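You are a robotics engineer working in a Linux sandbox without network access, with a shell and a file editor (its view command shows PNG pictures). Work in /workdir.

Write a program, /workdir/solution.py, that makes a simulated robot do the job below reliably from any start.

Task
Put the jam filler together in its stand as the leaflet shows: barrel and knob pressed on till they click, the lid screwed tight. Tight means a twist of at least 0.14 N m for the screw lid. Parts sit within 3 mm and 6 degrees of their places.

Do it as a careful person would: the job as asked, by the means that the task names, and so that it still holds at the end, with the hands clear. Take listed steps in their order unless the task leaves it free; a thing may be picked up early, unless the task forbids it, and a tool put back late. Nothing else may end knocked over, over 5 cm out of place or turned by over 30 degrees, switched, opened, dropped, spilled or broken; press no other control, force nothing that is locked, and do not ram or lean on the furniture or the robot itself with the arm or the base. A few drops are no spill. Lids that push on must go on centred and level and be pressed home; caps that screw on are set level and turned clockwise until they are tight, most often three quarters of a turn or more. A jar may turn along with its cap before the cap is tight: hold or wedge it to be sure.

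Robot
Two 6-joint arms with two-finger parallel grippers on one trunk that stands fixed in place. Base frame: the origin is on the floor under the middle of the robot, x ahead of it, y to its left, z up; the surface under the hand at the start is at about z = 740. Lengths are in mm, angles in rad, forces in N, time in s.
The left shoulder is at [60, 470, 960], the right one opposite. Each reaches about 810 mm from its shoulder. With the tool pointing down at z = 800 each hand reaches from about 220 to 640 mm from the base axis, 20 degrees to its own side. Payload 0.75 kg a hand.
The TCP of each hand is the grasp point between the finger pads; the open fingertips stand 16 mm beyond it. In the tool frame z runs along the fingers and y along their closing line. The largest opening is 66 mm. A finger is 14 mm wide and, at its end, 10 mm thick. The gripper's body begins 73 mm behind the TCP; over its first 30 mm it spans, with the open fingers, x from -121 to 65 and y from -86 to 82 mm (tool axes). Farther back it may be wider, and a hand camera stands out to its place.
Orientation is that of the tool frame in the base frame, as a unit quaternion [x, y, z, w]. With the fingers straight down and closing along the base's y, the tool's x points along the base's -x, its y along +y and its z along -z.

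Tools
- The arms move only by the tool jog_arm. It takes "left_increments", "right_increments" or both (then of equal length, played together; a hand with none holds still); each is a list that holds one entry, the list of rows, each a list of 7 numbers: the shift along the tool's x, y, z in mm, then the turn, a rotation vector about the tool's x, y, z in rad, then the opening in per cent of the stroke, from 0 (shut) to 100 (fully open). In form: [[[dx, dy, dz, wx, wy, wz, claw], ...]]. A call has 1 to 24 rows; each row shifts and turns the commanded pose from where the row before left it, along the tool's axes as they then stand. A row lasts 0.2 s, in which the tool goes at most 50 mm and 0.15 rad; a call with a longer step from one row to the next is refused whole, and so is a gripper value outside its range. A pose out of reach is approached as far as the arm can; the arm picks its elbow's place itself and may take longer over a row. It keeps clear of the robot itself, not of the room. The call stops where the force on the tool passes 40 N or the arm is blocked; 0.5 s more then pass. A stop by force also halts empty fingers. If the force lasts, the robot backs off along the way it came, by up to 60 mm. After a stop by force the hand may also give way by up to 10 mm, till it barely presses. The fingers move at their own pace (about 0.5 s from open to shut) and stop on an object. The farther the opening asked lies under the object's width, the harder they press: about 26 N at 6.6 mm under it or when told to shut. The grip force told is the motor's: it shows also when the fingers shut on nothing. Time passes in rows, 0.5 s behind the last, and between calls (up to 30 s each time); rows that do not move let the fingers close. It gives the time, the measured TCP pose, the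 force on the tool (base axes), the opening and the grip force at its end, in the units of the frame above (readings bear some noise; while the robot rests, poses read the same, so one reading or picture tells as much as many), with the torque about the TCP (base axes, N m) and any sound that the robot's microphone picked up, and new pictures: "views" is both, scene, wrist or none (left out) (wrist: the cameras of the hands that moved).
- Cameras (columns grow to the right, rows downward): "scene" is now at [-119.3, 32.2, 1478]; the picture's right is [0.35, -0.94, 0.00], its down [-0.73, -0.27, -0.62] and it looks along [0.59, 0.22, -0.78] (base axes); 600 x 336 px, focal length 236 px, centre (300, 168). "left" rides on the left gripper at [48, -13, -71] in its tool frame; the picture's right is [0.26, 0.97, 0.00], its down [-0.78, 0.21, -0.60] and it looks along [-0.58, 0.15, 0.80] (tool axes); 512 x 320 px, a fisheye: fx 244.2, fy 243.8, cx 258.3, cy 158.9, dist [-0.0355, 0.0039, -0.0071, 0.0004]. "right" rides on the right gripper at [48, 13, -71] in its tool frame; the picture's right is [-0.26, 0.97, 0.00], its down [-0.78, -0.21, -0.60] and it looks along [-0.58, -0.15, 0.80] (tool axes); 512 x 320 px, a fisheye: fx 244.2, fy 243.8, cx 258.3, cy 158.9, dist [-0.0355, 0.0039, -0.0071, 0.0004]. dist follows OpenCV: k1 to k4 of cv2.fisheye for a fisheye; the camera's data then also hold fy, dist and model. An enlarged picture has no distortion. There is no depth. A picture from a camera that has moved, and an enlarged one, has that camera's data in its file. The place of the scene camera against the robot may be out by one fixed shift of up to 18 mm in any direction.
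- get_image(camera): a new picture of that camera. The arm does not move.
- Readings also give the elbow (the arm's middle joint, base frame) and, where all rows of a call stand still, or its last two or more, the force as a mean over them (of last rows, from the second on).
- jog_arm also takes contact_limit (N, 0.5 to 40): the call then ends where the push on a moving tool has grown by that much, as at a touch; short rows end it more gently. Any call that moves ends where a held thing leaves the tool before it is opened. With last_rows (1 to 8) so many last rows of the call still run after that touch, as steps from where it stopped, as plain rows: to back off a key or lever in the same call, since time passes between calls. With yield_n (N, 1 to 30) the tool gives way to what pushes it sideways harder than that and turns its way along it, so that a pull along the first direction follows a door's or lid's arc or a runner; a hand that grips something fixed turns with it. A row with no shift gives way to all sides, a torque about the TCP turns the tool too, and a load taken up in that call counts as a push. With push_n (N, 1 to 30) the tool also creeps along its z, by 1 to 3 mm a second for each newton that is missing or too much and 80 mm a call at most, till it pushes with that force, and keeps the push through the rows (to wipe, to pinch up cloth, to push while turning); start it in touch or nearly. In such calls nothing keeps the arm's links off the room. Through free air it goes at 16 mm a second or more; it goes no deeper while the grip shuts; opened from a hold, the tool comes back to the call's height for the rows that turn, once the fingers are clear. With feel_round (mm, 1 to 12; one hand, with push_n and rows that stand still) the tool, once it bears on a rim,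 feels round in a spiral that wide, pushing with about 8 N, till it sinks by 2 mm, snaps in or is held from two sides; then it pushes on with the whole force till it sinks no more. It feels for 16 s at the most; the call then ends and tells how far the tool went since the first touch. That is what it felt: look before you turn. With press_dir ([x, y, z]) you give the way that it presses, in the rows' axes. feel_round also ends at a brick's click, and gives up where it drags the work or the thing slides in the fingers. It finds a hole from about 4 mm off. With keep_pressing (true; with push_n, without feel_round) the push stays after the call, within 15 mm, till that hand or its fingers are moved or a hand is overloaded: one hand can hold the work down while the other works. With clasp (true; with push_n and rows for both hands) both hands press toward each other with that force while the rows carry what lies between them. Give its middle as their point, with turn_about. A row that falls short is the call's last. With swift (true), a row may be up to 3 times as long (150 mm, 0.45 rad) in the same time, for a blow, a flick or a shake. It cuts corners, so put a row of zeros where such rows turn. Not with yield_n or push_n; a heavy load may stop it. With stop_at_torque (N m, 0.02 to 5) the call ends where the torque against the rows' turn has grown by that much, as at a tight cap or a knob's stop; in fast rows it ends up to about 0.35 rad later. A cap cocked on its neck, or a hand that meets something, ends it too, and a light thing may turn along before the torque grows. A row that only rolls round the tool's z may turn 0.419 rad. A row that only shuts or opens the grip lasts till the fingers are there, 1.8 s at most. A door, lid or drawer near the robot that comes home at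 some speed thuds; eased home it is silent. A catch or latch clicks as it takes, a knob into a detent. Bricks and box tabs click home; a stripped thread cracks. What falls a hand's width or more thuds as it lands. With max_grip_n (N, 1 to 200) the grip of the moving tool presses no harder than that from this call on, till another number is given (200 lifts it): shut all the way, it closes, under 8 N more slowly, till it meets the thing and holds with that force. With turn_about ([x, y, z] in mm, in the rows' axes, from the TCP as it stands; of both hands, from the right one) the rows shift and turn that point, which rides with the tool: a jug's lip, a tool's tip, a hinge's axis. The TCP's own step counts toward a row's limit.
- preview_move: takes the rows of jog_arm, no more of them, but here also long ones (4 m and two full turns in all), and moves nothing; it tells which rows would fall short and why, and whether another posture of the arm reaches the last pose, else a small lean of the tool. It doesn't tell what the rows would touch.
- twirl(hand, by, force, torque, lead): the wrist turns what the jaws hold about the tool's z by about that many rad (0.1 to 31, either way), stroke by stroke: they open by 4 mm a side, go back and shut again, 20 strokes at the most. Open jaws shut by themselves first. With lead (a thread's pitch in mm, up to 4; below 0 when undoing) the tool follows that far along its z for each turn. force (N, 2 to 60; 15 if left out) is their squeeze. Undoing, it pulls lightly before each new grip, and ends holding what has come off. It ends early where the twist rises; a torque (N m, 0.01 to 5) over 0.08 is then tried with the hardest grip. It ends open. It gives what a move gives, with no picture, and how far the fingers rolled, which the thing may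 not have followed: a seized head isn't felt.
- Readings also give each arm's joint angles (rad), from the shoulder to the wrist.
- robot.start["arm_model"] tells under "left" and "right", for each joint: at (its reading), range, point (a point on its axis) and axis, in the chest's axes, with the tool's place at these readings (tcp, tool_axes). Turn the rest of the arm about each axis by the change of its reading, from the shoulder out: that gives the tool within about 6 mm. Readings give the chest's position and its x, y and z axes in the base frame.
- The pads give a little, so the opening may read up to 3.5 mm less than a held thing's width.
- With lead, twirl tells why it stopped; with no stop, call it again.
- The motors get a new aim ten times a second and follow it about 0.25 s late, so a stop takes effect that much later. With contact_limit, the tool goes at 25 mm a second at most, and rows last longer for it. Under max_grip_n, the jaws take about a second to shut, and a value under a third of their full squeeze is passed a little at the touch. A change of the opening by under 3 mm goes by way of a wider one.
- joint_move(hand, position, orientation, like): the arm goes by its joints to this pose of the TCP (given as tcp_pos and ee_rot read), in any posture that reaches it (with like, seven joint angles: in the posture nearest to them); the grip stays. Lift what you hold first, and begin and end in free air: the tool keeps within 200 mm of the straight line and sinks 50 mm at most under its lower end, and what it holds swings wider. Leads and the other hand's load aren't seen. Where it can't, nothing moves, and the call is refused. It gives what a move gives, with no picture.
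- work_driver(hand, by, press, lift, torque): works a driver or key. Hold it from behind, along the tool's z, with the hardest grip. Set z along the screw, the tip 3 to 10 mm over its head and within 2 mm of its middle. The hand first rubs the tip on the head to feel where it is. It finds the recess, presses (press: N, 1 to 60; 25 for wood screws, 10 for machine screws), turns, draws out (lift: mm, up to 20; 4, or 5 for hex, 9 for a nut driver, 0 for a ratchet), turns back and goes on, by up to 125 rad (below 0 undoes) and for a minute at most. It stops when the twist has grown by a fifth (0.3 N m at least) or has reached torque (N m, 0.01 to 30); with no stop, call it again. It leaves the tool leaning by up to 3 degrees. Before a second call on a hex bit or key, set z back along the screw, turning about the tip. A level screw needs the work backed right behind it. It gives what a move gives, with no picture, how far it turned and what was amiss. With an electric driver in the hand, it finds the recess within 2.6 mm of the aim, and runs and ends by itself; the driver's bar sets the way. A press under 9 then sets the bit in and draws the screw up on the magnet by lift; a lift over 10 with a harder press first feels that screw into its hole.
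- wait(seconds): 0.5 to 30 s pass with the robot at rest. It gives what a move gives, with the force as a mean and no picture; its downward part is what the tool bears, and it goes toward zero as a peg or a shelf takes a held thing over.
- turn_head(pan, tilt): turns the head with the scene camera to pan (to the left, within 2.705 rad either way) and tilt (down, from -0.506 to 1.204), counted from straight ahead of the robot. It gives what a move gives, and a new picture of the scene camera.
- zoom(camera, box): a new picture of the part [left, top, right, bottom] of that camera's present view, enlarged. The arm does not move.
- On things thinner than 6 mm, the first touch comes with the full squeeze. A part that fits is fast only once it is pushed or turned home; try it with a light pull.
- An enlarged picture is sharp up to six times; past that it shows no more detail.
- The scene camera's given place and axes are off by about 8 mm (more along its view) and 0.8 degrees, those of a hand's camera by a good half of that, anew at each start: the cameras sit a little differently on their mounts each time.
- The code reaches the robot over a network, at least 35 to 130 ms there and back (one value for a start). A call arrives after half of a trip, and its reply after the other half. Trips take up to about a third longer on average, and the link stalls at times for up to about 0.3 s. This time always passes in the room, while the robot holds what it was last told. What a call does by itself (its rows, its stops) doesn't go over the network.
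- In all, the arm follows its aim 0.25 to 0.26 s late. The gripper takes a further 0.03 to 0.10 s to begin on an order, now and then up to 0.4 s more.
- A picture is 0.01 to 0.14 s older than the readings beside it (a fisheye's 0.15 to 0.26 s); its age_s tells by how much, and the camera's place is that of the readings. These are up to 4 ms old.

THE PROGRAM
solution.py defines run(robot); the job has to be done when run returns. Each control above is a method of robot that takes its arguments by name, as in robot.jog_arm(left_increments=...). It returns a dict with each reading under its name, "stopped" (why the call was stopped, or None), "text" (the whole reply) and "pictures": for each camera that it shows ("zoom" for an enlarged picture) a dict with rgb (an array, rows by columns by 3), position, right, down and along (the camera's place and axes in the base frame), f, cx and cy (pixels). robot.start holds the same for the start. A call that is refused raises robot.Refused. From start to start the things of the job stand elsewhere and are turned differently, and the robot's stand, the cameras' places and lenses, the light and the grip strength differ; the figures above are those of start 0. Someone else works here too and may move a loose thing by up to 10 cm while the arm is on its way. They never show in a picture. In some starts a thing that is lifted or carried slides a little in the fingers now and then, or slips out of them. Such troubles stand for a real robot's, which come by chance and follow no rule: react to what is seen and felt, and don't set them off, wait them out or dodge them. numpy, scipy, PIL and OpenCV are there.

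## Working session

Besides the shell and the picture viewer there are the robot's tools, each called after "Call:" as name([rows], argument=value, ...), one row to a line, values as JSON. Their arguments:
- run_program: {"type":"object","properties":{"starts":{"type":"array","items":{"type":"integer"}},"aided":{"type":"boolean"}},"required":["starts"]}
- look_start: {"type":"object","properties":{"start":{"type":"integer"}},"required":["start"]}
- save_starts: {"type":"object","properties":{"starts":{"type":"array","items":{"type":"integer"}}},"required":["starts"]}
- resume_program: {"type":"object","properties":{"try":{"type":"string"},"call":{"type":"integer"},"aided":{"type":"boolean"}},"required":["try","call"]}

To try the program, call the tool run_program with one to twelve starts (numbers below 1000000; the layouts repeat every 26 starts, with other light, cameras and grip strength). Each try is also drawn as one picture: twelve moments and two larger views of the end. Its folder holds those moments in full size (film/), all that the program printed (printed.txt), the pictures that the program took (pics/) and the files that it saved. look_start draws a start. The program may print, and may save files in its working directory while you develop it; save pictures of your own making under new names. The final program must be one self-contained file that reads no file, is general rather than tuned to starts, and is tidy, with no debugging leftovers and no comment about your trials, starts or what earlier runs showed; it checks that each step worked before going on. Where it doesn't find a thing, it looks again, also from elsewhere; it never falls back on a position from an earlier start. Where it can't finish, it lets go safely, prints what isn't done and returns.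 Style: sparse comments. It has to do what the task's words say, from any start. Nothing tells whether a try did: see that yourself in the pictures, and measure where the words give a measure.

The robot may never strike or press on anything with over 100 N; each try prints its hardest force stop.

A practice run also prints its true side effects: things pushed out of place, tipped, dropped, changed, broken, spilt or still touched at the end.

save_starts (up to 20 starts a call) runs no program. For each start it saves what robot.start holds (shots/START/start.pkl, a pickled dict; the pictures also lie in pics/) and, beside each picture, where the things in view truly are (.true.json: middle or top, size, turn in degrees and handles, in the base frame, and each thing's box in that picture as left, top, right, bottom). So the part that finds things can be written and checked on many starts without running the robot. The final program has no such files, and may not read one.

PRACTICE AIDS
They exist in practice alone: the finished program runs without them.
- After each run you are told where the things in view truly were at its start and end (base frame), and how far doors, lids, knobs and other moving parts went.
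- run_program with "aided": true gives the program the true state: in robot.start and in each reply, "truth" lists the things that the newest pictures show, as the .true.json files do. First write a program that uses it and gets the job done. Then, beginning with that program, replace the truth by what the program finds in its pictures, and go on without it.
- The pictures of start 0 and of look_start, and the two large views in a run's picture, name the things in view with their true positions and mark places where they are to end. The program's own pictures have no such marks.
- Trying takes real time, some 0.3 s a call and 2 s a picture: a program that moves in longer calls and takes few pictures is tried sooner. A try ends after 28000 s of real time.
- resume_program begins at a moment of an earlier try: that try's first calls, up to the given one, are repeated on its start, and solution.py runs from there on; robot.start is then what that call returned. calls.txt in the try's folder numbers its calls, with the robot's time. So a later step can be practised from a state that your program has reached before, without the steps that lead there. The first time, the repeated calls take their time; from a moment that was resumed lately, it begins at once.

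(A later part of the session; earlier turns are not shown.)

Call:
run_program(starts=[236,237,240,241,242,243,244,245,246,247,248,249])

```text
start 236: the program ran to its end; ended at 517 s after 444 calls; force stops 0; side effects: none; picture: runs/053_start236/film.png
truly, at the start (base frame, mm): filler stand middle [344.0, 18.0, 782.0], turned -162.0 degrees; long nozzle middle [561.0, 303.0, 781.0], turned 37.0 degrees; piston middle [317.0, 232.0, 796.0], turned -161.0 degrees; stop collar middle [556.0, -51.0, 746.0], turned -162.0 degrees; barrel middle [558.0, 28.0, 780.0], turned 56.0 degrees; screw lid middle [306.0, 156.0, 751.0], turned -63.0 degrees; knob middle [526.0, 195.0, 760.0], turned 173.0 degrees; drying board middle [440.0, 250.0, 777.0], turned -90.0 degrees; filler leaflet middle [722.0, 106.0, 873.0], turned -91.0 degrees
truly, at the end (base frame, mm): filler stand middle [344.0, 18.0, 782.0], turned -162.0 degrees; long nozzle middle [339.0, 29.0, 804.0], turned -55.0 degrees; piston middle [339.0, 29.0, 901.0], turned 125.0 degrees; stop collar middle [338.0, 29.0, 931.0], turned -136.0 degrees; barrel middle [339.0, 29.0, 875.0], turned 18.0 degrees; screw lid middle [339.0, 29.0, 914.0], turned -30.0 degrees; knob middle [339.0, 29.0, 959.0], turned 122.0 degrees
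Looking again for the barrel, as the barrel is not where it was.
The barrel clicked home.
The lid is tight at 0.25 N m.
The knob clicked home.
The jam filler is put together.

start 237: the program ran to its end; ended at 624 s after 545 calls; force stops 0; side effects: none; picture: runs/053_start237/film.png
truly, at the start (base frame, mm): filler stand middle [369.0, -191.0, 782.0], turned 169.0 degrees; long nozzle middle [314.0, 339.0, 781.0], turned 113.0 degrees; piston middle [395.0, 273.0, 805.0], turned 102.0 degrees; stop collar middle [453.0, 434.0, 754.0], turned -29.0 degrees; barrel middle [505.0, 21.0, 780.0], turned 25.0 degrees; screw lid middle [350.0, 118.0, 751.0], turned -93.0 degrees; knob middle [520.0, 109.0, 751.0], turned -161.0 degrees; drying board middle [440.0, 300.0, 777.0], turned -90.0 degrees
truly, at the end (base frame, mm): filler stand middle [369.0, -191.0, 782.0], turned 169.0 degrees; long nozzle middle [372.0, -179.0, 804.0], turned 147.0 degrees; piston middle [372.0, -179.0, 901.0], turned 24.0 degrees; stop collar middle [372.0, -179.0, 931.0], turned 18.0 degrees; barrel middle [372.0, -179.0, 875.0], turned -8.0 degrees; screw lid middle [372.0, -179.0, 914.0], turned -169.0 degrees; knob middle [372.0, -179.0, 959.0], turned 177.0 degrees; drying board middle [440.0, 300.0, 777.0], turned -90.0 degrees
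The barrel clicked home.
The lid is tight at 0.25 N m.
Looking again for the collar, as the left arm was stopped (stopped (left hand): the held thing left the tool; the commanded pose is now the measured one).
The knob clicked home.
The jam filler is put together.

start 240: the program ran to its end; ended at 673 s after 565 calls; force stops 0; side effects: none; picture: runs/053_start240/film.png
truly, at the start (base frame, mm): filler stand middle [418.0, -115.0, 782.0], turned -152.0 degrees; long nozzle middle [310.0, 131.0, 781.0], turned 8.0 degrees; piston middle [519.0, 110.0, 805.0], turned -105.0 degrees; stop collar middle [445.0, 150.0, 755.0], turned 65.0 degrees; barrel middle [471.0, 239.0, 789.0], turned -142.0 degrees; screw lid middle [449.0, 343.0, 757.0], turned 68.0 degrees; knob middle [335.0, 42.0, 751.0], turned -37.0 degrees; drying board middle [440.0, 200.0, 777.0], turned -90.0 degrees
truly, at the end (base frame, mm): filler stand middle [418.0, -115.0, 782.0], turned -152.0 degrees; long nozzle middle [411.0, -105.0, 804.0], turned -19.0 degrees; piston middle [411.0, -105.0, 901.0], turned -151.0 degrees; stop collar middle [411.0, -105.0, 931.0], turned 48.0 degrees; barrel middle [411.0, -105.0, 875.0], turned -127.0 degrees; screw lid middle [411.0, -105.0, 914.0], turned 15.0 degrees; knob middle [411.0, -105.0, 959.0], turned -53.0 degrees
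The barrel clicked home.
Looking again for the lid, as the lid is not where it was.
The lid is tight at 0.25 N m.
The knob clicked home.
The jam filler is put together.

start 241: the program ran to its end; ended at 792 s after 641 calls; force stops 0; side effects: none; picture: runs/053_start241/film.png
truly, at the start (base frame, mm): filler stand middle [382.0, -123.0, 782.0], turned -71.0 degrees; long nozzle middle [490.0, 231.0, 790.0], turned 30.0 degrees; piston middle [342.0, 41.0, 796.0], turned -85.0 degrees; stop collar middle [466.0, 399.0, 746.0], turned -19.0 degrees; barrel middle [603.0, 155.0, 763.0], turned -87.0 degrees; screw lid middle [299.0, 156.0, 751.0], turned 92.0 degrees; knob middle [525.0, 78.0, 760.0], turned -97.0 degrees; drying board middle [440.0, 200.0, 777.0], turned -90.0 degrees
truly, at the end (base frame, mm): filler stand middle [382.0, -123.0, 782.0], turned -71.0 degrees; long nozzle middle [370.0, -127.0, 804.0], turned 116.0 degrees; piston middle [369.0, -127.0, 901.0], turned -111.0 degrees; stop collar middle [369.0, -127.0, 931.0], turned -6.0 degrees; barrel middle [370.0, -127.0, 875.0], turned -125.0 degrees; screw lid middle [369.0, -127.0, 914.0], turned 107.0 degrees; knob middle [369.0, -127.0, 959.0], turned -123.0 degrees
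Looking again for the nozzle, as the nozzle is not where it was.
The barrel clicked home.
Looking again for the lid, as the left arm was stopped (stopped (left hand): the held thing left the tool; the commanded pose is now the measured one).
The lid is tight at 0.29 N m.
The knob clicked home.
The jam filler is put together.

start 242: the program ran to its end; ended at 699 s after 597 calls; force stops 0; side effects: none; picture: runs/053_start242/film.png
truly, at the start (base frame, mm): filler stand middle [514.0, -247.0, 782.0], turned 127.0 degrees; long nozzle middle [502.0, 180.0, 790.0], turned 32.0 degrees; piston middle [610.0, 27.0, 766.0], turned -62.0 degrees; stop collar middle [339.0, 79.0, 753.0], turned -119.0 degrees; barrel middle [302.0, 210.0, 780.0], turned 16.0 degrees; screw lid middle [420.0, 322.0, 751.0], turned -24.0 degrees; knob middle [349.0, -121.0, 751.0], turned 106.0 degrees; drying board middle [440.0, 150.0, 777.0], turned -90.0 degrees
truly, at the end (base frame, mm): filler stand middle [514.0, -247.0, 782.0], turned 127.0 degrees; long nozzle middle [524.0, -240.0, 804.0], turned -154.0 degrees; piston middle [523.0, -241.0, 901.0], turned -37.0 degrees; stop collar middle [524.0, -241.0, 931.0], turned 93.0 degrees; barrel middle [524.0, -240.0, 875.0], turned -69.0 degrees; screw lid middle [524.0, -240.0, 914.0], turned 1.0 degrees; knob middle [523.0, -241.0, 959.0], turned 146.0 degrees
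The barrel clicked home.
The lid is tight at 0.30 N m.
The knob clicked home.
The jam filler is put together.

start 243: the program ran to its end; ended at 1177 s after 650 calls; force stops 0; side effects: none; picture: runs/053_start243/film.png
truly, at the start (base frame, mm): filler stand middle [487.0, -129.0, 782.0], turned -100.0 degrees; long nozzle middle [565.0, 253.0, 781.0], turned 149.0 degrees; piston middle [583.0, 140.0, 796.0], turned -153.0 degrees; stop collar middle [408.0, 82.0, 755.0], turned 165.0 degrees; barrel middle [308.0, 235.0, 780.0], turned -115.0 degrees; screw lid middle [300.0, 122.0, 751.0], turned 78.0 degrees; knob middle [383.0, 25.0, 751.0], turned 19.0 degrees; drying board middle [440.0, 200.0, 777.0], turned -90.0 degrees
truly, at the end (base frame, mm): filler stand middle [487.0, -130.0, 782.0], turned -100.0 degrees; long nozzle middle [474.0, -128.0, 804.0], turned 169.0 degrees; piston middle [473.0, -128.0, 902.0], turned 153.0 degrees; stop collar middle [474.0, -127.0, 931.0], turned 150.0 degrees; barrel middle [474.0, -128.0, 875.0], turned -94.0 degrees; screw lid middle [474.0, -127.0, 914.0], turned -17.0 degrees; knob middle [474.0, -128.0, 959.0], turned 1.0 degrees
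Looking again for the nozzle, as the left arm was stopped (stopped (left hand): the held thing left the tool; the commanded pose is now the measured one).
Looking again for the nozzle, as the nozzle is not where it was.
The barrel clicked home.
The lid is tight at 0.31 N m.
Planning anew, as the knob lies otherwise than it seemed.
The knob clicked home.
The jam filler is put together.

start 244: the program ran to its end; ended at 601 s after 539 calls; force stops 0; side effects: none; picture: runs/053_start244/film.png
truly, at the start (base frame, mm): filler stand middle [496.0, -200.0, 782.0], turned 97.0 degrees; long nozzle middle [312.0, 196.0, 781.0], turned -64.0 degrees; piston middle [496.0, -21.0, 796.0], turned 100.0 degrees; stop collar middle [474.0, 347.0, 746.0], turned -50.0 degrees; barrel middle [310.0, 90.0, 780.0], turned 156.0 degrees; screw lid middle [473.0, 182.0, 760.0], turned -107.0 degrees; knob middle [569.0, 187.0, 751.0], turned 129.0 degrees; drying board middle [440.0, 150.0, 777.0], turned -90.0 degrees
truly, at the end (base frame, mm): filler stand middle [496.0, -200.0, 782.0], turned 97.0 degrees; long nozzle middle [507.0, -199.0, 804.0], turned 174.0 degrees; piston middle [507.0, -199.0, 901.0], turned 72.0 degrees; stop collar middle [507.0, -199.0, 931.0], turned -74.0 degrees; barrel middle [507.0, -199.0, 875.0], turned 98.0 degrees; screw lid middle [507.0, -199.0, 914.0], turned 90.0 degrees; knob middle [507.0, -199.0, 959.0], turned -29.0 degrees
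The barrel clicked home.
The lid is tight at 0.30 N m.
Looking again for the knob, as the knob is not where it was.
The knob clicked home.
The jam filler is put together.

start 245: the program ran to its end; ended at 598 s after 506 calls; force stops 0; side effects: none; picture: runs/053_start245/film.png
truly, at the start (base frame, mm): filler stand middle [396.0, -151.0, 782.0], turned -18.0 degrees; long nozzle middle [562.0, 194.0, 781.0], turned 28.0 degrees; piston middle [297.0, 81.0, 796.0], turned -98.0 degrees; stop collar middle [513.0, -232.0, 746.0], turned -62.0 degrees; barrel middle [584.0, 71.0, 780.0], turned 84.0 degrees; screw lid middle [295.0, 161.0, 751.0], turned -55.0 degrees; knob middle [509.0, -21.0, 751.0], turned -57.0 degrees; drying board middle [440.0, 150.0, 777.0], turned -90.0 degrees
truly, at the end (base frame, mm): filler stand middle [396.0, -151.0, 782.0], turned -18.0 degrees; long nozzle middle [391.0, -162.0, 804.0], turned 8.0 degrees; piston middle [391.0, -163.0, 901.0], turned -145.0 degrees; stop collar middle [391.0, -162.0, 931.0], turned -37.0 degrees; barrel middle [391.0, -162.0, 875.0], turned 21.0 degrees; screw lid middle [391.0, -162.0, 914.0], turned -27.0 degrees; knob middle [391.0, -163.0, 959.0], turned -28.0 degrees
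The barrel clicked home.
The lid is tight at 0.29 N m.
The knob clicked home.
The jam filler is put together.

start 246: the program ran to its end; ended at 823 s after 642 calls; force stops 0; side effects: none; picture: runs/053_start246/film.png
truly, at the start (base frame, mm): filler stand middle [510.0, -247.0, 782.0], turned -15.0 degrees; long nozzle middle [513.0, 299.0, 781.0], turned -117.0 degrees; piston middle [406.0, 60.0, 805.0], turned 62.0 degrees; stop collar middle [479.0, -34.0, 746.0], turned 40.0 degrees; barrel middle [607.0, 83.0, 763.0], turned -96.0 degrees; screw lid middle [425.0, 327.0, 751.0], turned -94.0 degrees; knob middle [367.0, 209.0, 760.0], turned -16.0 degrees; drying board middle [448.0, 138.0, 777.0], turned -91.0 degrees
truly, at the end (base frame, mm): filler stand middle [510.0, -247.0, 782.0], turned -15.0 degrees; long nozzle middle [506.0, -259.0, 804.0], turned 88.0 degrees; piston middle [506.0, -259.0, 901.0], turned 4.0 degrees; stop collar middle [506.0, -259.0, 931.0], turned 15.0 degrees; barrel middle [506.0, -259.0, 875.0], turned -9.0 degrees; screw lid middle [506.0, -259.0, 914.0], turned 179.0 degrees; knob middle [506.0, -259.0, 959.0], turned -57.0 degrees
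Looking again for the nozzle, as the nozzle is not properly between the fingers.
Looking again for the nozzle, as the nozzle does not come down on the counter.
Looking again for the barrel, as the right arm was stopped (stopped (right hand): the held thing left the tool; the commanded pose is now the measured one).
The barrel clicked home.
Looking again for the lid, as the left arm was stopped (stopped (left hand): the held thing left the tool; the commanded pose is now the measured one).
The lid is tight at 0.28 N m.
The knob clicked home.
The jam filler is put together.

start 247: the program ran to its end; ended at 685 s after 589 calls; force stops 0; side effects: none; picture: runs/053_start247/film.png
truly, at the start (base frame, mm): filler stand middle [373.0, -199.0, 782.0], turned -17.0 degrees; long nozzle middle [562.0, 334.0, 781.0], turned 116.0 degrees; piston middle [338.0, -3.0, 796.0], turned -66.0 degrees; stop collar middle [567.0, 157.0, 746.0], turned -56.0 degrees; barrel middle [470.0, 78.0, 780.0], turned 30.0 degrees; screw lid middle [306.0, 141.0, 751.0], turned -52.0 degrees; knob middle [558.0, 52.0, 751.0], turned 173.0 degrees; drying board middle [440.0, 250.0, 777.0], turned -90.0 degrees; filler leaflet middle [742.0, 75.0, 873.0], turned -92.0 degrees
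truly, at the end (base frame, mm): filler stand middle [373.0, -199.0, 782.0], turned -17.0 degrees; long nozzle middle [369.0, -210.0, 804.0], turned 34.0 degrees; piston middle [368.0, -210.0, 902.0], turned -98.0 degrees; stop collar middle [369.0, -210.0, 931.0], turned -104.0 degrees; barrel middle [369.0, -210.0, 875.0], turned 14.0 degrees; screw lid middle [369.0, -210.0, 914.0], turned -134.0 degrees; knob middle [368.0, -210.0, 959.0], turned 176.0 degrees
The barrel clicked home.
The lid is tight at 0.26 N m.
Looking again for the knob, as the left arm was stopped (stopped in row 1 (left hand): the held thing left the tool; the commanded pose is now the measured one).
The knob clicked home.
The jam filler is put together.

start 248: the program ran to its end; ended at 634 s after 570 calls; force stops 0; side effects: none; picture: runs/053_start248/film.png
truly, at the start (base frame, mm): filler stand middle [530.0, -211.0, 782.0], turned -3.0 degrees; long nozzle middle [424.0, 126.0, 790.0], turned 143.0 degrees; piston middle [352.0, 222.0, 796.0], turned 82.0 degrees; stop collar middle [564.0, 79.0, 755.0], turned -121.0 degrees; barrel middle [428.0, 208.0, 789.0], turned 80.0 degrees; screw lid middle [466.0, 330.0, 751.0], turned -131.0 degrees; knob middle [497.0, 35.0, 760.0], turned 84.0 degrees; drying board middle [490.0, 150.0, 777.0], turned -90.0 degrees
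truly, at the end (base frame, mm): filler stand middle [530.0, -211.0, 782.0], turned -3.0 degrees; long nozzle middle [529.0, -224.0, 804.0], turned 178.0 degrees; piston middle [529.0, -224.0, 901.0], turned 22.0 degrees; stop collar middle [529.0, -224.0, 931.0], turned -150.0 degrees; barrel middle [529.0, -224.0, 875.0], turned 32.0 degrees; screw lid middle [529.0, -224.0, 914.0], turned -153.0 degrees; knob middle [529.0, -224.0, 959.0], turned 70.0 degrees
The barrel clicked home.
The lid is tight at 0.28 N m.
The knob clicked home.
The jam filler is put together.

start 249: the program ran to its end; ended at 502 s after 428 calls; force stops 0; side effects: none; picture: runs/053_start249/film.png
truly, at the start (base frame, mm): filler stand middle [382.0, 7.0, 782.0], turned 179.0 degrees; long nozzle middle [354.0, 206.0, 790.0], turned -72.0 degrees; piston middle [545.0, -75.0, 796.0], turned 46.0 degrees; stop collar middle [582.0, 339.0, 746.0], turned 101.0 degrees; barrel middle [461.0, 222.0, 789.0], turned 131.0 degrees; screw lid middle [306.0, 296.0, 751.0], turned -64.0 degrees; knob middle [374.0, 376.0, 760.0], turned 27.0 degrees; drying board middle [440.0, 250.0, 777.0], turned -90.0 degrees
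truly, at the end (base frame, mm): filler stand middle [382.0, 7.0, 782.0], turned 179.0 degrees; long nozzle middle [382.0, 20.0, 804.0], turned -76.0 degrees; piston middle [381.0, 20.0, 901.0], turned 13.0 degrees; stop collar middle [382.0, 19.0, 931.0], turned 169.0 degrees; barrel middle [382.0, 20.0, 875.0], turned 57.0 degrees; screw lid middle [382.0, 20.0, 914.0], turned -24.0 degrees; knob middle [381.0, 20.0, 959.0], turned 83.0 degrees
The barrel clicked home.
The lid is tight at 0.29 N m.
The knob clicked home.
The jam filler is put together.
```

View /workdir/runs/053_start246/film.png

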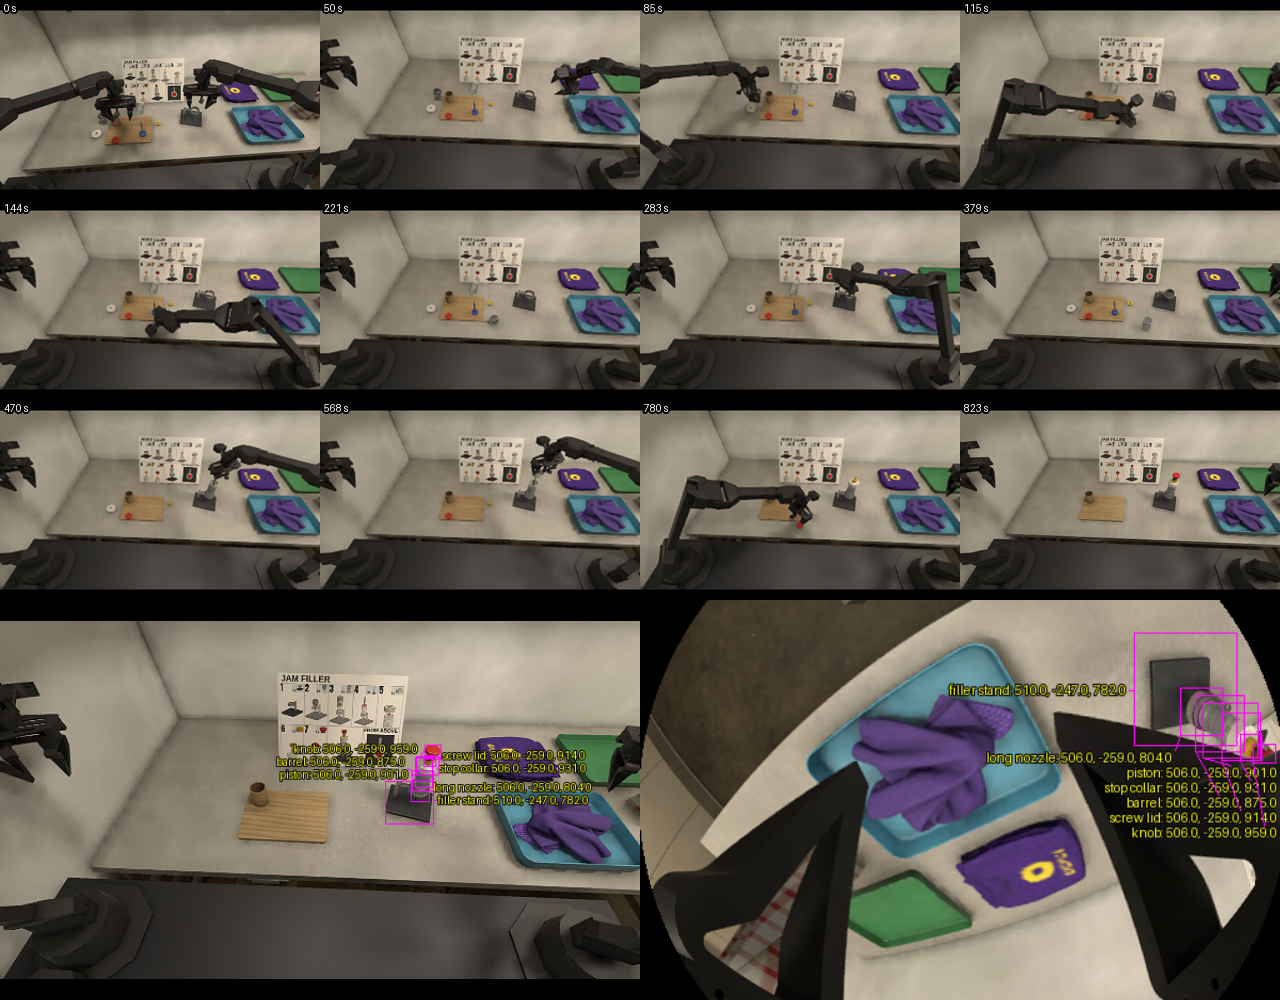

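Call:
run_program(starts=[250,251,252,253,254,255,256,257,258,259,260,264])

```text
start 250: the program ran to its end; ended at 651 s after 569 calls; force stops 0; side effects: none; picture: runs/054_start250/film.png
truly, at the start (base frame, mm): filler stand middle [513.0, -146.0, 782.0], turned 47.0 degrees; long nozzle middle [502.0, 215.0, 790.0], turned -74.0 degrees; piston middle [353.0, 273.0, 796.0], turned 29.0 degrees; stop collar middle [419.0, 87.0, 755.0], turned -22.0 degrees; barrel middle [580.0, 198.0, 789.0], turned 48.0 degrees; screw lid middle [357.0, 166.0, 751.0], turned 169.0 degrees; knob middle [527.0, 21.0, 751.0], turned -178.0 degrees; drying board middle [490.0, 200.0, 777.0], turned -90.0 degrees
truly, at the end (base frame, mm): filler stand middle [513.0, -146.0, 782.0], turned 47.0 degrees; long nozzle middle [521.0, -155.0, 804.0], turned -41.0 degrees; piston middle [520.0, -156.0, 901.0], turned -67.0 degrees; stop collar middle [520.0, -155.0, 931.0], turned -50.0 degrees; barrel middle [521.0, -155.0, 875.0], turned -19.0 degrees; screw lid middle [521.0, -155.0, 914.0], turned 56.0 degrees; knob middle [520.0, -156.0, 959.0], turned 164.0 degrees
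The barrel clicked home.
The lid is tight at 0.27 N m.
The knob clicked home.
The jam filler is put together.

start 251: the program ran to its end; ended at 2679 s after 970 calls; force stops 0; side effects: none; picture: runs/054_start251/film.png
truly, at the start (base frame, mm): filler stand middle [490.0, -160.0, 782.0], turned 143.0 degrees; long nozzle middle [352.0, 302.0, 781.0], turned -70.0 degrees; piston middle [358.0, 167.0, 796.0], turned -178.0 degrees; stop collar middle [459.0, 155.0, 755.0], turned 39.0 degrees; barrel middle [631.0, 250.0, 780.0], turned 22.0 degrees; screw lid middle [503.0, 328.0, 760.0], turned -3.0 degrees; knob middle [423.0, 319.0, 760.0], turned 1.0 degrees; drying board middle [490.0, 200.0, 777.0], turned -90.0 degrees
truly, at the end (base frame, mm): filler stand middle [490.0, -160.0, 782.0], turned 143.0 degrees; long nozzle middle [498.0, -151.0, 804.0], turned -81.0 degrees; piston middle [497.0, -151.0, 901.0], turned 139.0 degrees; stop collar middle [497.0, -151.0, 931.0], turned -33.0 degrees; barrel middle [498.0, -151.0, 875.0], turned -42.0 degrees; screw lid middle [498.0, -151.0, 914.0], turned -38.0 degrees; knob middle [497.0, -151.0, 959.0], turned -108.0 degrees
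Looking again for the nozzle, as the nozzle is not where it was.
Looking again for the nozzle, as the nozzle is not to be seen.
Looking again for the nozzle, as the nozzle is not where it was.
Looking again for the nozzle, as the nozzle is not where it was.
The barrel clicked home.
The lid is tight at 0.27 N m.
The knob clicked home.
The jam filler is put together.

start 252: the program ran to its end; ended at 813 s after 653 calls; force stops 0; side effects: none; picture: runs/054_start252/film.png
truly, at the start (base frame, mm): filler stand middle [494.0, -193.0, 782.0], turned 78.0 degrees; long nozzle middle [566.0, 238.0, 781.0], turned -62.0 degrees; piston middle [530.0, 146.0, 805.0], turned -64.0 degrees; stop collar middle [428.0, 54.0, 746.0], turned -88.0 degrees; barrel middle [369.0, 387.0, 780.0], turned -176.0 degrees; screw lid middle [615.0, 341.0, 751.0], turned -108.0 degrees; knob middle [320.0, 140.0, 755.0], turned -101.0 degrees; drying board middle [440.0, 200.0, 777.0], turned -90.0 degrees
truly, at the end (base frame, mm): filler stand middle [454.0, -249.0, 782.0], turned 83.0 degrees; long nozzle middle [466.0, -251.0, 804.0], turned -71.0 degrees; piston middle [466.0, -251.0, 901.0], turned -132.0 degrees; stop collar middle [465.0, -252.0, 931.0], turned -137.0 degrees; barrel middle [466.0, -251.0, 875.0], turned 38.0 degrees; screw lid middle [466.0, -251.0, 914.0], turned 178.0 degrees; knob middle [466.0, -251.0, 959.0], turned 40.0 degrees
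The barrel clicked home.
The lid is tight at 0.25 N m.
Planning anew, as the knob lies otherwise than it seemed.
The knob clicked home.
The jam filler is put together.

start 253: the program ran to its end; ended at 675 s after 547 calls; force stops 0; side effects: none; picture: runs/054_start253/film.png
truly, at the start (base frame, mm): filler stand middle [412.0, -145.0, 782.0], turned 26.0 degrees; long nozzle middle [569.0, 229.0, 781.0], turned -77.0 degrees; piston middle [423.0, 386.0, 796.0], turned 94.0 degrees; stop collar middle [489.0, 121.0, 755.0], turned 162.0 degrees; barrel middle [307.0, 1.0, 780.0], turned -25.0 degrees; screw lid middle [344.0, 375.0, 751.0], turned -77.0 degrees; knob middle [549.0, -16.0, 751.0], turned 4.0 degrees; drying board middle [457.0, 180.0, 777.0], turned -89.0 degrees; filler leaflet middle [747.0, 92.0, 873.0], turned -91.0 degrees
truly, at the end (base frame, mm): filler stand middle [412.0, -145.0, 782.0], turned 26.0 degrees; long nozzle middle [417.0, -156.0, 804.0], turned -95.0 degrees; piston middle [417.0, -156.0, 901.0], turned -3.0 degrees; stop collar middle [417.0, -156.0, 931.0], turned 108.0 degrees; barrel middle [417.0, -156.0, 875.0], turned -60.0 degrees; screw lid middle [417.0, -156.0, 914.0], turned 67.0 degrees; knob middle [417.0, -156.0, 959.0], turned -25.0 degrees
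The barrel clicked home.
The lid is tight at 0.27 N m.
The knob clicked home.
The jam filler is put together.

start 254: the program ran to its end; ended at 763 s after 624 calls; force stops 0; side effects: none; picture: runs/054_start254/film.png
truly, at the start (base frame, mm): filler stand middle [407.0, -249.0, 782.0], turned -5.0 degrees; long nozzle middle [529.0, 151.0, 790.0], turned -14.0 degrees; piston middle [449.0, 196.0, 805.0], turned 130.0 degrees; stop collar middle [532.0, 267.0, 755.0], turned -13.0 degrees; barrel middle [301.0, 309.0, 780.0], turned 102.0 degrees; screw lid middle [316.0, 141.0, 751.0], turned -157.0 degrees; knob middle [477.0, -55.0, 751.0], turned 76.0 degrees; drying board middle [451.0, 136.0, 777.0], turned -88.0 degrees; filler leaflet middle [735.0, 21.0, 873.0], turned -90.0 degrees
truly, at the end (base frame, mm): filler stand middle [407.0, -249.0, 782.0], turned -5.0 degrees; long nozzle middle [406.0, -262.0, 804.0], turned 33.0 degrees; piston middle [405.0, -262.0, 902.0], turned 27.0 degrees; stop collar middle [406.0, -262.0, 931.0], turned 33.0 degrees; barrel middle [406.0, -262.0, 875.0], turned 50.0 degrees; screw lid middle [406.0, -262.0, 914.0], turned 126.0 degrees; knob middle [406.0, -262.0, 959.0], turned 63.0 degrees
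Looking again for the nozzle, as the right arm was stopped (stopped (right hand): the held thing left the tool; the commanded pose is now the measured one).
The barrel clicked home.
The lid is tight at 0.26 N m.
The knob clicked home.
The jam filler is put together.

start 255: the program ran to its end; ended at 603 s after 527 calls; force stops 0; side effects: none; picture: runs/054_start255/film.png
truly, at the start (base frame, mm): filler stand middle [508.0, -204.0, 782.0], turned 120.0 degrees; long nozzle middle [539.0, 76.0, 781.0], turned -100.0 degrees; piston middle [555.0, -51.0, 796.0], turned -15.0 degrees; stop collar middle [299.0, 113.0, 746.0], turned -44.0 degrees; barrel middle [537.0, 384.0, 780.0], turned -173.0 degrees; screw lid middle [397.0, 40.0, 760.0], turned 47.0 degrees; knob middle [601.0, 225.0, 751.0], turned -48.0 degrees; drying board middle [440.0, 150.0, 777.0], turned -90.0 degrees
truly, at the end (base frame, mm): filler stand middle [508.0, -204.0, 782.0], turned 120.0 degrees; long nozzle middle [519.0, -197.0, 804.0], turned -153.0 degrees; piston middle [519.0, -198.0, 902.0], turned -48.0 degrees; stop collar middle [519.0, -198.0, 931.0], turned -113.0 degrees; barrel middle [519.0, -197.0, 875.0], turned 64.0 degrees; screw lid middle [519.0, -197.0, 914.0], turned 3.0 degrees; knob middle [519.0, -198.0, 959.0], turned -60.0 degrees
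The barrel clicked home.
The lid is tight at 0.25 N m.
The knob clicked home.
The jam filler is put together.

start 256: the program ran to its end; ended at 720 s after 597 calls; force stops 0; side effects: none; picture: runs/054_start256/film.png
truly, at the start (base frame, mm): filler stand middle [551.0, -172.0, 782.0], turned 12.0 degrees; long nozzle middle [379.0, 118.0, 781.0], turned -55.0 degrees; piston middle [462.0, 433.0, 752.0], turned 4.0 degrees; stop collar middle [563.0, 114.0, 755.0], turned -135.0 degrees; barrel middle [629.0, 373.0, 763.0], turned 133.0 degrees; screw lid middle [352.0, 312.0, 751.0], turned -90.0 degrees; knob middle [499.0, 17.0, 751.0], turned -20.0 degrees; drying board middle [490.0, 200.0, 777.0], turned -90.0 degrees
truly, at the end (base frame, mm): filler stand middle [551.0, -172.0, 782.0], turned 12.0 degrees; long nozzle middle [554.0, -185.0, 804.0], turned -143.0 degrees; piston middle [554.0, -185.0, 901.0], turned 145.0 degrees; stop collar middle [554.0, -185.0, 931.0], turned -174.0 degrees; barrel middle [554.0, -185.0, 875.0], turned -85.0 degrees; screw lid middle [554.0, -185.0, 914.0], turned -74.0 degrees; knob middle [554.0, -185.0, 959.0], turned -38.0 degrees
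The barrel clicked home.
The lid is tight at 0.25 N m.
The knob clicked home.
The jam filler is put together.

start 257: the program ran to its end; ended at 720 s after 617 calls; force stops 0; side effects: none; picture: runs/054_start257/film.png
truly, at the start (base frame, mm): filler stand middle [375.0, -180.0, 782.0], turned -81.0 degrees; long nozzle middle [554.0, -24.0, 781.0], turned 4.0 degrees; piston middle [597.0, 176.0, 796.0], turned -141.0 degrees; stop collar middle [293.0, 330.0, 746.0], turned -174.0 degrees; barrel middle [465.0, 119.0, 789.0], turned -155.0 degrees; screw lid middle [389.0, 312.0, 760.0], turned 126.0 degrees; knob middle [476.0, 197.0, 760.0], turned -3.0 degrees; drying board middle [440.0, 200.0, 777.0], turned -90.0 degrees; filler leaflet middle [768.0, 87.0, 873.0], turned -91.0 degrees
truly, at the end (base frame, mm): filler stand middle [375.0, -180.0, 782.0], turned -81.0 degrees; long nozzle middle [363.0, -183.0, 804.0], turned 76.0 degrees; piston middle [362.0, -183.0, 901.0], turned 160.0 degrees; stop collar middle [362.0, -184.0, 931.0], turned -108.0 degrees; barrel middle [363.0, -183.0, 875.0], turned 153.0 degrees; screw lid middle [363.0, -183.0, 914.0], turned -23.0 degrees; knob middle [362.0, -183.0, 959.0], turned -134.0 degrees
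The barrel clicked home.
The lid is tight at 0.27 N m.
The knob clicked home.
The jam filler is put together.

start 258: the program ran to its end; ended at 597 s after 529 calls; force stops 0; side effects: none; picture: runs/054_start258/film.png
truly, at the start (base frame, mm): filler stand middle [431.0, -155.0, 782.0], turned 130.0 degrees; long nozzle middle [390.0, 315.0, 790.0], turned 44.0 degrees; piston middle [312.0, 93.0, 796.0], turned -112.0 degrees; stop collar middle [488.0, 362.0, 746.0], turned -156.0 degrees; barrel middle [434.0, 205.0, 789.0], turned -152.0 degrees; screw lid middle [389.0, 107.0, 760.0], turned -132.0 degrees; knob middle [494.0, -2.0, 751.0], turned -25.0 degrees; drying board middle [440.0, 200.0, 777.0], turned -90.0 degrees
truly, at the end (base frame, mm): filler stand middle [431.0, -155.0, 782.0], turned 130.0 degrees; long nozzle middle [441.0, -146.0, 804.0], turned -121.0 degrees; piston middle [441.0, -146.0, 901.0], turned -158.0 degrees; stop collar middle [441.0, -146.0, 931.0], turned -170.0 degrees; barrel middle [441.0, -146.0, 875.0], turned 148.0 degrees; screw lid middle [441.0, -146.0, 914.0], turned -143.0 degrees; knob middle [441.0, -146.0, 959.0], turned -18.0 degrees
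The barrel clicked home.
The lid is tight at 0.28 N m.
The knob clicked home.
The jam filler is put together.

start 259: the program ran to its end; ended at 822 s after 668 calls; force stops 0; side effects: none; picture: runs/054_start259/film.png
truly, at the start (base frame, mm): filler stand middle [527.0, -149.0, 782.0], turned 103.0 degrees; long nozzle middle [564.0, 134.0, 790.0], turned 108.0 degrees; piston middle [356.0, 315.0, 796.0], turned 123.0 degrees; stop collar middle [464.0, 254.0, 755.0], turned -107.0 degrees; barrel middle [530.0, 333.0, 780.0], turned -63.0 degrees; screw lid middle [377.0, 169.0, 756.0], turned -79.0 degrees; knob middle [488.0, 52.0, 760.0], turned 110.0 degrees; drying board middle [490.0, 150.0, 777.0], turned -90.0 degrees
truly, at the end (base frame, mm): filler stand middle [527.0, -149.0, 782.0], turned 103.0 degrees; long nozzle middle [538.0, -146.0, 804.0], turned 40.0 degrees; piston middle [538.0, -147.0, 901.0], turned 98.0 degrees; stop collar middle [538.0, -147.0, 931.0], turned 174.0 degrees; barrel middle [538.0, -146.0, 875.0], turned -151.0 degrees; screw lid middle [538.0, -146.0, 914.0], turned 16.0 degrees; knob middle [538.0, -147.0, 959.0], turned 97.0 degrees
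Looking again for the nozzle, as the nozzle is not where it was.
The barrel clicked home.
The lid is tight at 0.25 N m.
The knob clicked home.
The jam filler is put together.

start 260: the program ran to its end; ended at 757 s after 597 calls; force stops 0; side effects: none; picture: runs/054_start260/film.png
truly, at the start (base frame, mm): filler stand middle [434.0, -158.0, 782.0], turned -121.0 degrees; long nozzle middle [534.0, 315.0, 781.0], turned 104.0 degrees; piston middle [477.0, -25.0, 796.0], turned 44.0 degrees; stop collar middle [600.0, 58.0, 751.0], turned -106.0 degrees; barrel middle [338.0, 176.0, 763.0], turned 79.0 degrees; screw lid middle [389.0, 319.0, 751.0], turned 1.0 degrees; knob middle [352.0, 69.0, 751.0], turned 69.0 degrees; drying board middle [501.0, 160.0, 777.0], turned -93.0 degrees
truly, at the end (base frame, mm): filler stand middle [434.0, -158.0, 782.0], turned -121.0 degrees; long nozzle middle [423.0, -152.0, 804.0], turned 130.0 degrees; piston middle [422.0, -153.0, 902.0], turned 33.0 degrees; stop collar middle [422.0, -152.0, 931.0], turned -161.0 degrees; barrel middle [423.0, -152.0, 875.0], turned -146.0 degrees; screw lid middle [423.0, -152.0, 914.0], turned 28.0 degrees; knob middle [422.0, -153.0, 959.0], turned 44.0 degrees
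Looking again for the barrel, as the left arm was stopped (stopped (left hand): the held thing left the tool; the commanded pose is now the measured one).
The barrel clicked home.
The lid is tight at 0.25 N m.
The knob clicked home.
The jam filler is put together.

start 264: the program ran to its end; ended at 691 s after 619 calls; force stops 0; side effects: none; picture: runs/054_start264/film.png
truly, at the start (base frame, mm): filler stand middle [491.0, -142.0, 782.0], turned -17.0 degrees; long nozzle middle [658.0, 75.0, 781.0], turned -42.0 degrees; piston middle [346.0, 312.0, 744.0], turned 118.0 degrees; stop collar middle [557.0, 357.0, 746.0], turned 151.0 degrees; barrel middle [408.0, 130.0, 780.0], turned -111.0 degrees; screw lid middle [524.0, 47.0, 756.0], turned -93.0 degrees; knob middle [436.0, 45.0, 751.0], turned 90.0 degrees; drying board middle [540.0, 200.0, 777.0], turned -90.0 degrees
truly, at the end (base frame, mm): filler stand middle [491.0, -142.0, 782.0], turned -17.0 degrees; long nozzle middle [487.0, -153.0, 804.0], turned -79.0 degrees; piston middle [487.0, -154.0, 901.0], turned 163.0 degrees; stop collar middle [487.0, -154.0, 931.0], turned 151.0 degrees; barrel middle [487.0, -153.0, 875.0], turned -132.0 degrees; screw lid middle [487.0, -153.0, 914.0], turned -117.0 degrees; knob middle [487.0, -154.0, 959.0], turned 75.0 degrees
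The barrel clicked home.
The lid is tight at 0.25 N m.
The knob clicked home.
The jam filler is put together.
```

View /workdir/runs/054_start251/film.png

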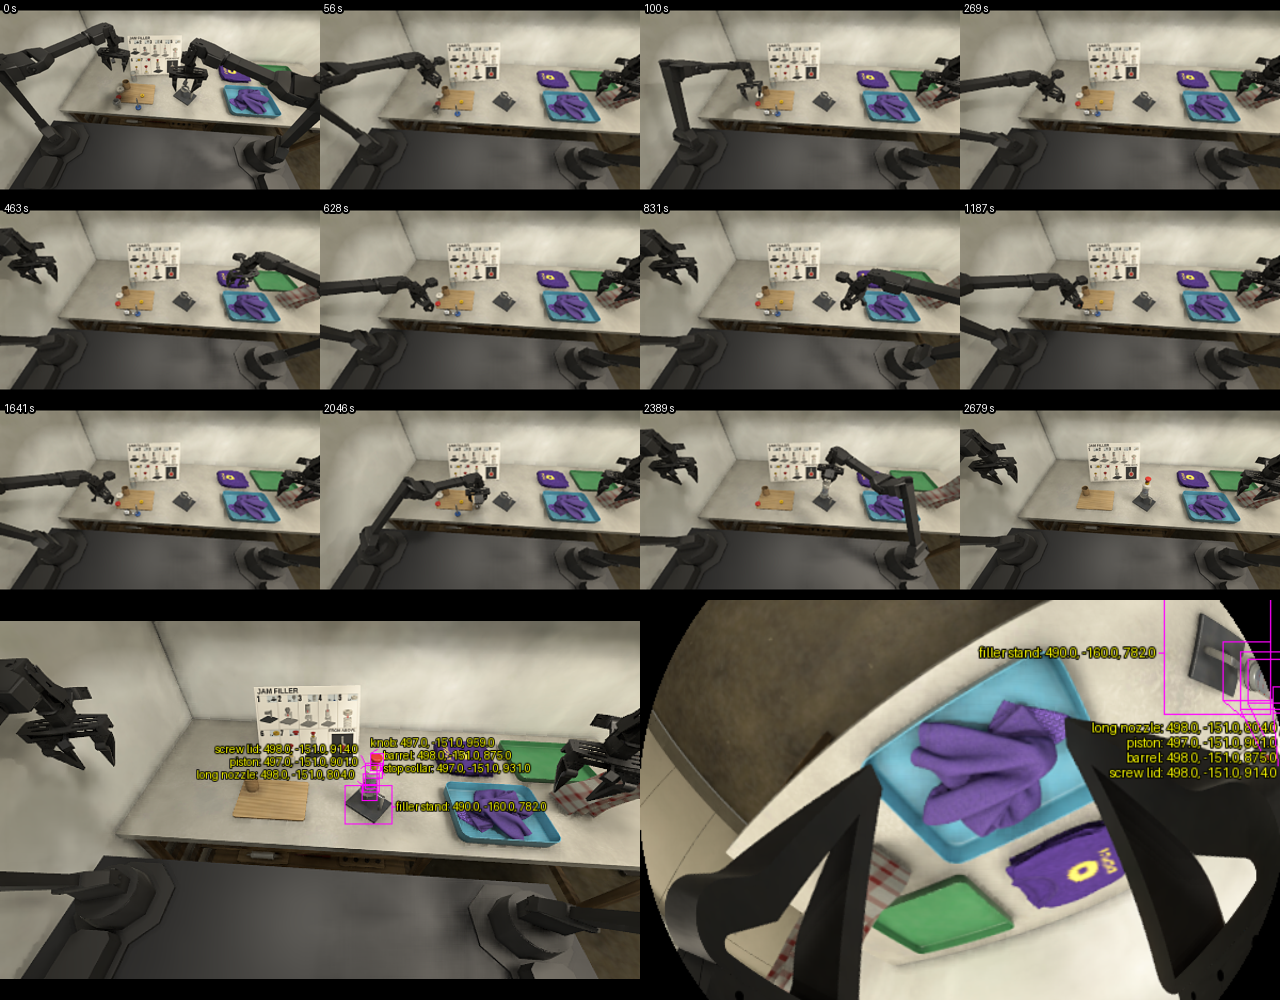

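```bash
cd /workdir; ls runs/054_start251/pics | wc -l; ls runs/054_start251/pics | grep -v json | head -150 | tr '\n' ' '; cat dev/pics.py; grep -n "turn_head" runs/054_start251/calls.txt
```

```text
338
000_left.png 000_right.png 000_scene.png 003_scene.png 004_zoom.png 005_zoom.png 006_zoom.png 007_zoom.png 008_zoom.png 009_zoom.png 014_zoom.png 017_zoom.png 022_zoom.png 028_zoom.png 036_zoom.png 039_zoom.png 045_zoom.png 049_zoom.png 056_zoom.png 060_zoom.png 066_zoom.png 073_scene.png 074_zoom.png 075_zoom.png 076_zoom.png 077_zoom.png 078_zoom.png 079_zoom.png 084_zoom.png 089_zoom.png 094_zoom.png 099_zoom.png 1002_zoom.png 1018_zoom.png 1020_zoom.png 105_zoom.png 111_zoom.png 117_zoom.png 124_zoom.png 131_zoom.png 136_zoom.png 142_zoom.png 149_zoom.png 154_zoom.png 161_scene.png 162_zoom.png 163_zoom.png 164_zoom.png 165_zoom.png 166_zoom.png 167_zoom.png 172_zoom.png 177_zoom.png 183_zoom.png 189_zoom.png 194_zoom.png 200_zoom.png 205_zoom.png 212_zoom.png 219_zoom.png 223_zoom.png 229_zoom.png 235_zoom.png 240_zoom.png 246_zoom.png 253_scene.png 254_zoom.png 255_zoom.png 256_zoom.png 257_zoom.png 258_zoom.png 259_zoom.png 263_zoom.png 268_zoom.png 272_zoom.png 277_zoom.png 282_zoom.png 288_zoom.png 293_zoom.png 300_zoom.png 306_zoom.png 311_zoom.png 316_zoom.png 322_zoom.png 327_zoom.png 331_zoom.png 337_scene.png 338_zoom.png 339_zoom.png 340_zoom.png 341_zoom.png 342_zoom.png 343_zoom.png 347_zoom.png 351_zoom.png 356_zoom.png 360_zoom.png 365_zoom.png 371_zoom.png 376_zoom.png 382_zoom.png 389_zoom.png 393_zoom.png 398_zoom.png 405_zoom.png 409_zoom.png 414_zoom.png 417_zoom.png 426_zoom.png 447_zoom.png 451_zoom.png 460_zoom.png 462_zoom.png 467_zoom.png 489_zoom.png 494_zoom.png 500_zoom.png 508_zoom.png 526_zoom.png 529_zoom.png 539_zoom.png 541_zoom.png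 551_zoom.png 557_zoom.png 571_zoom.png 576_zoom.png 579_zoom.png 586_zoom.png 606_zoom.png 610_zoom.png 620_zoom.png 622_zoom.png 627_zoom.png 631_zoom.png 666_zoom.png 671_zoom.png 674_zoom.png 682_zoom.png 701_zoom.png 705_zoom.png 718_zoom.png 720_zoom.png 726_zoom.png 731_zoom.png 751_zoom.png 756_zoom.png 765_zoom.png 791_zoom.png 819_zoom.png 841_zoom.png # pics.py run size cols n1 n2 ... : sheet of a try's own pictures
import sys,glob
from PIL import Image, ImageDraw
d,size,cols=sys.argv[1],int(sys.argv[2]),int(sys.argv[3]); F=[glob.glob(f'/workdir/runs/{d}/pics/{int(n):03d}_*.png')[0] for n in sys.argv[4:]]
W=Image.new('RGB',(size*cols,size*((len(F)+cols-1)//cols)))
for k,f in enumerate(F):
    im=Image.open(f).convert('RGB'); im.thumbnail((size,size)); ImageDraw.Draw(im).text((3,3),f.split('/')[-1],fill=(255,255,0)); W.paste(im,(size*(k%cols),size*(k//cols)))
W.save('/tmp/a.png')
3:3 5.1 s turn_head
62:62 105.6 s turn_head
136:136 563.4 s turn_head
219:219 1056.0 s turn_head
297:297 1543.0 s turn_head
```

```bash
cd /workdir && python3 dev/pics.py 054_start251 500 3 7 77 66 84 89 94 409 414 417 && echo ok
```

```text
ok
```

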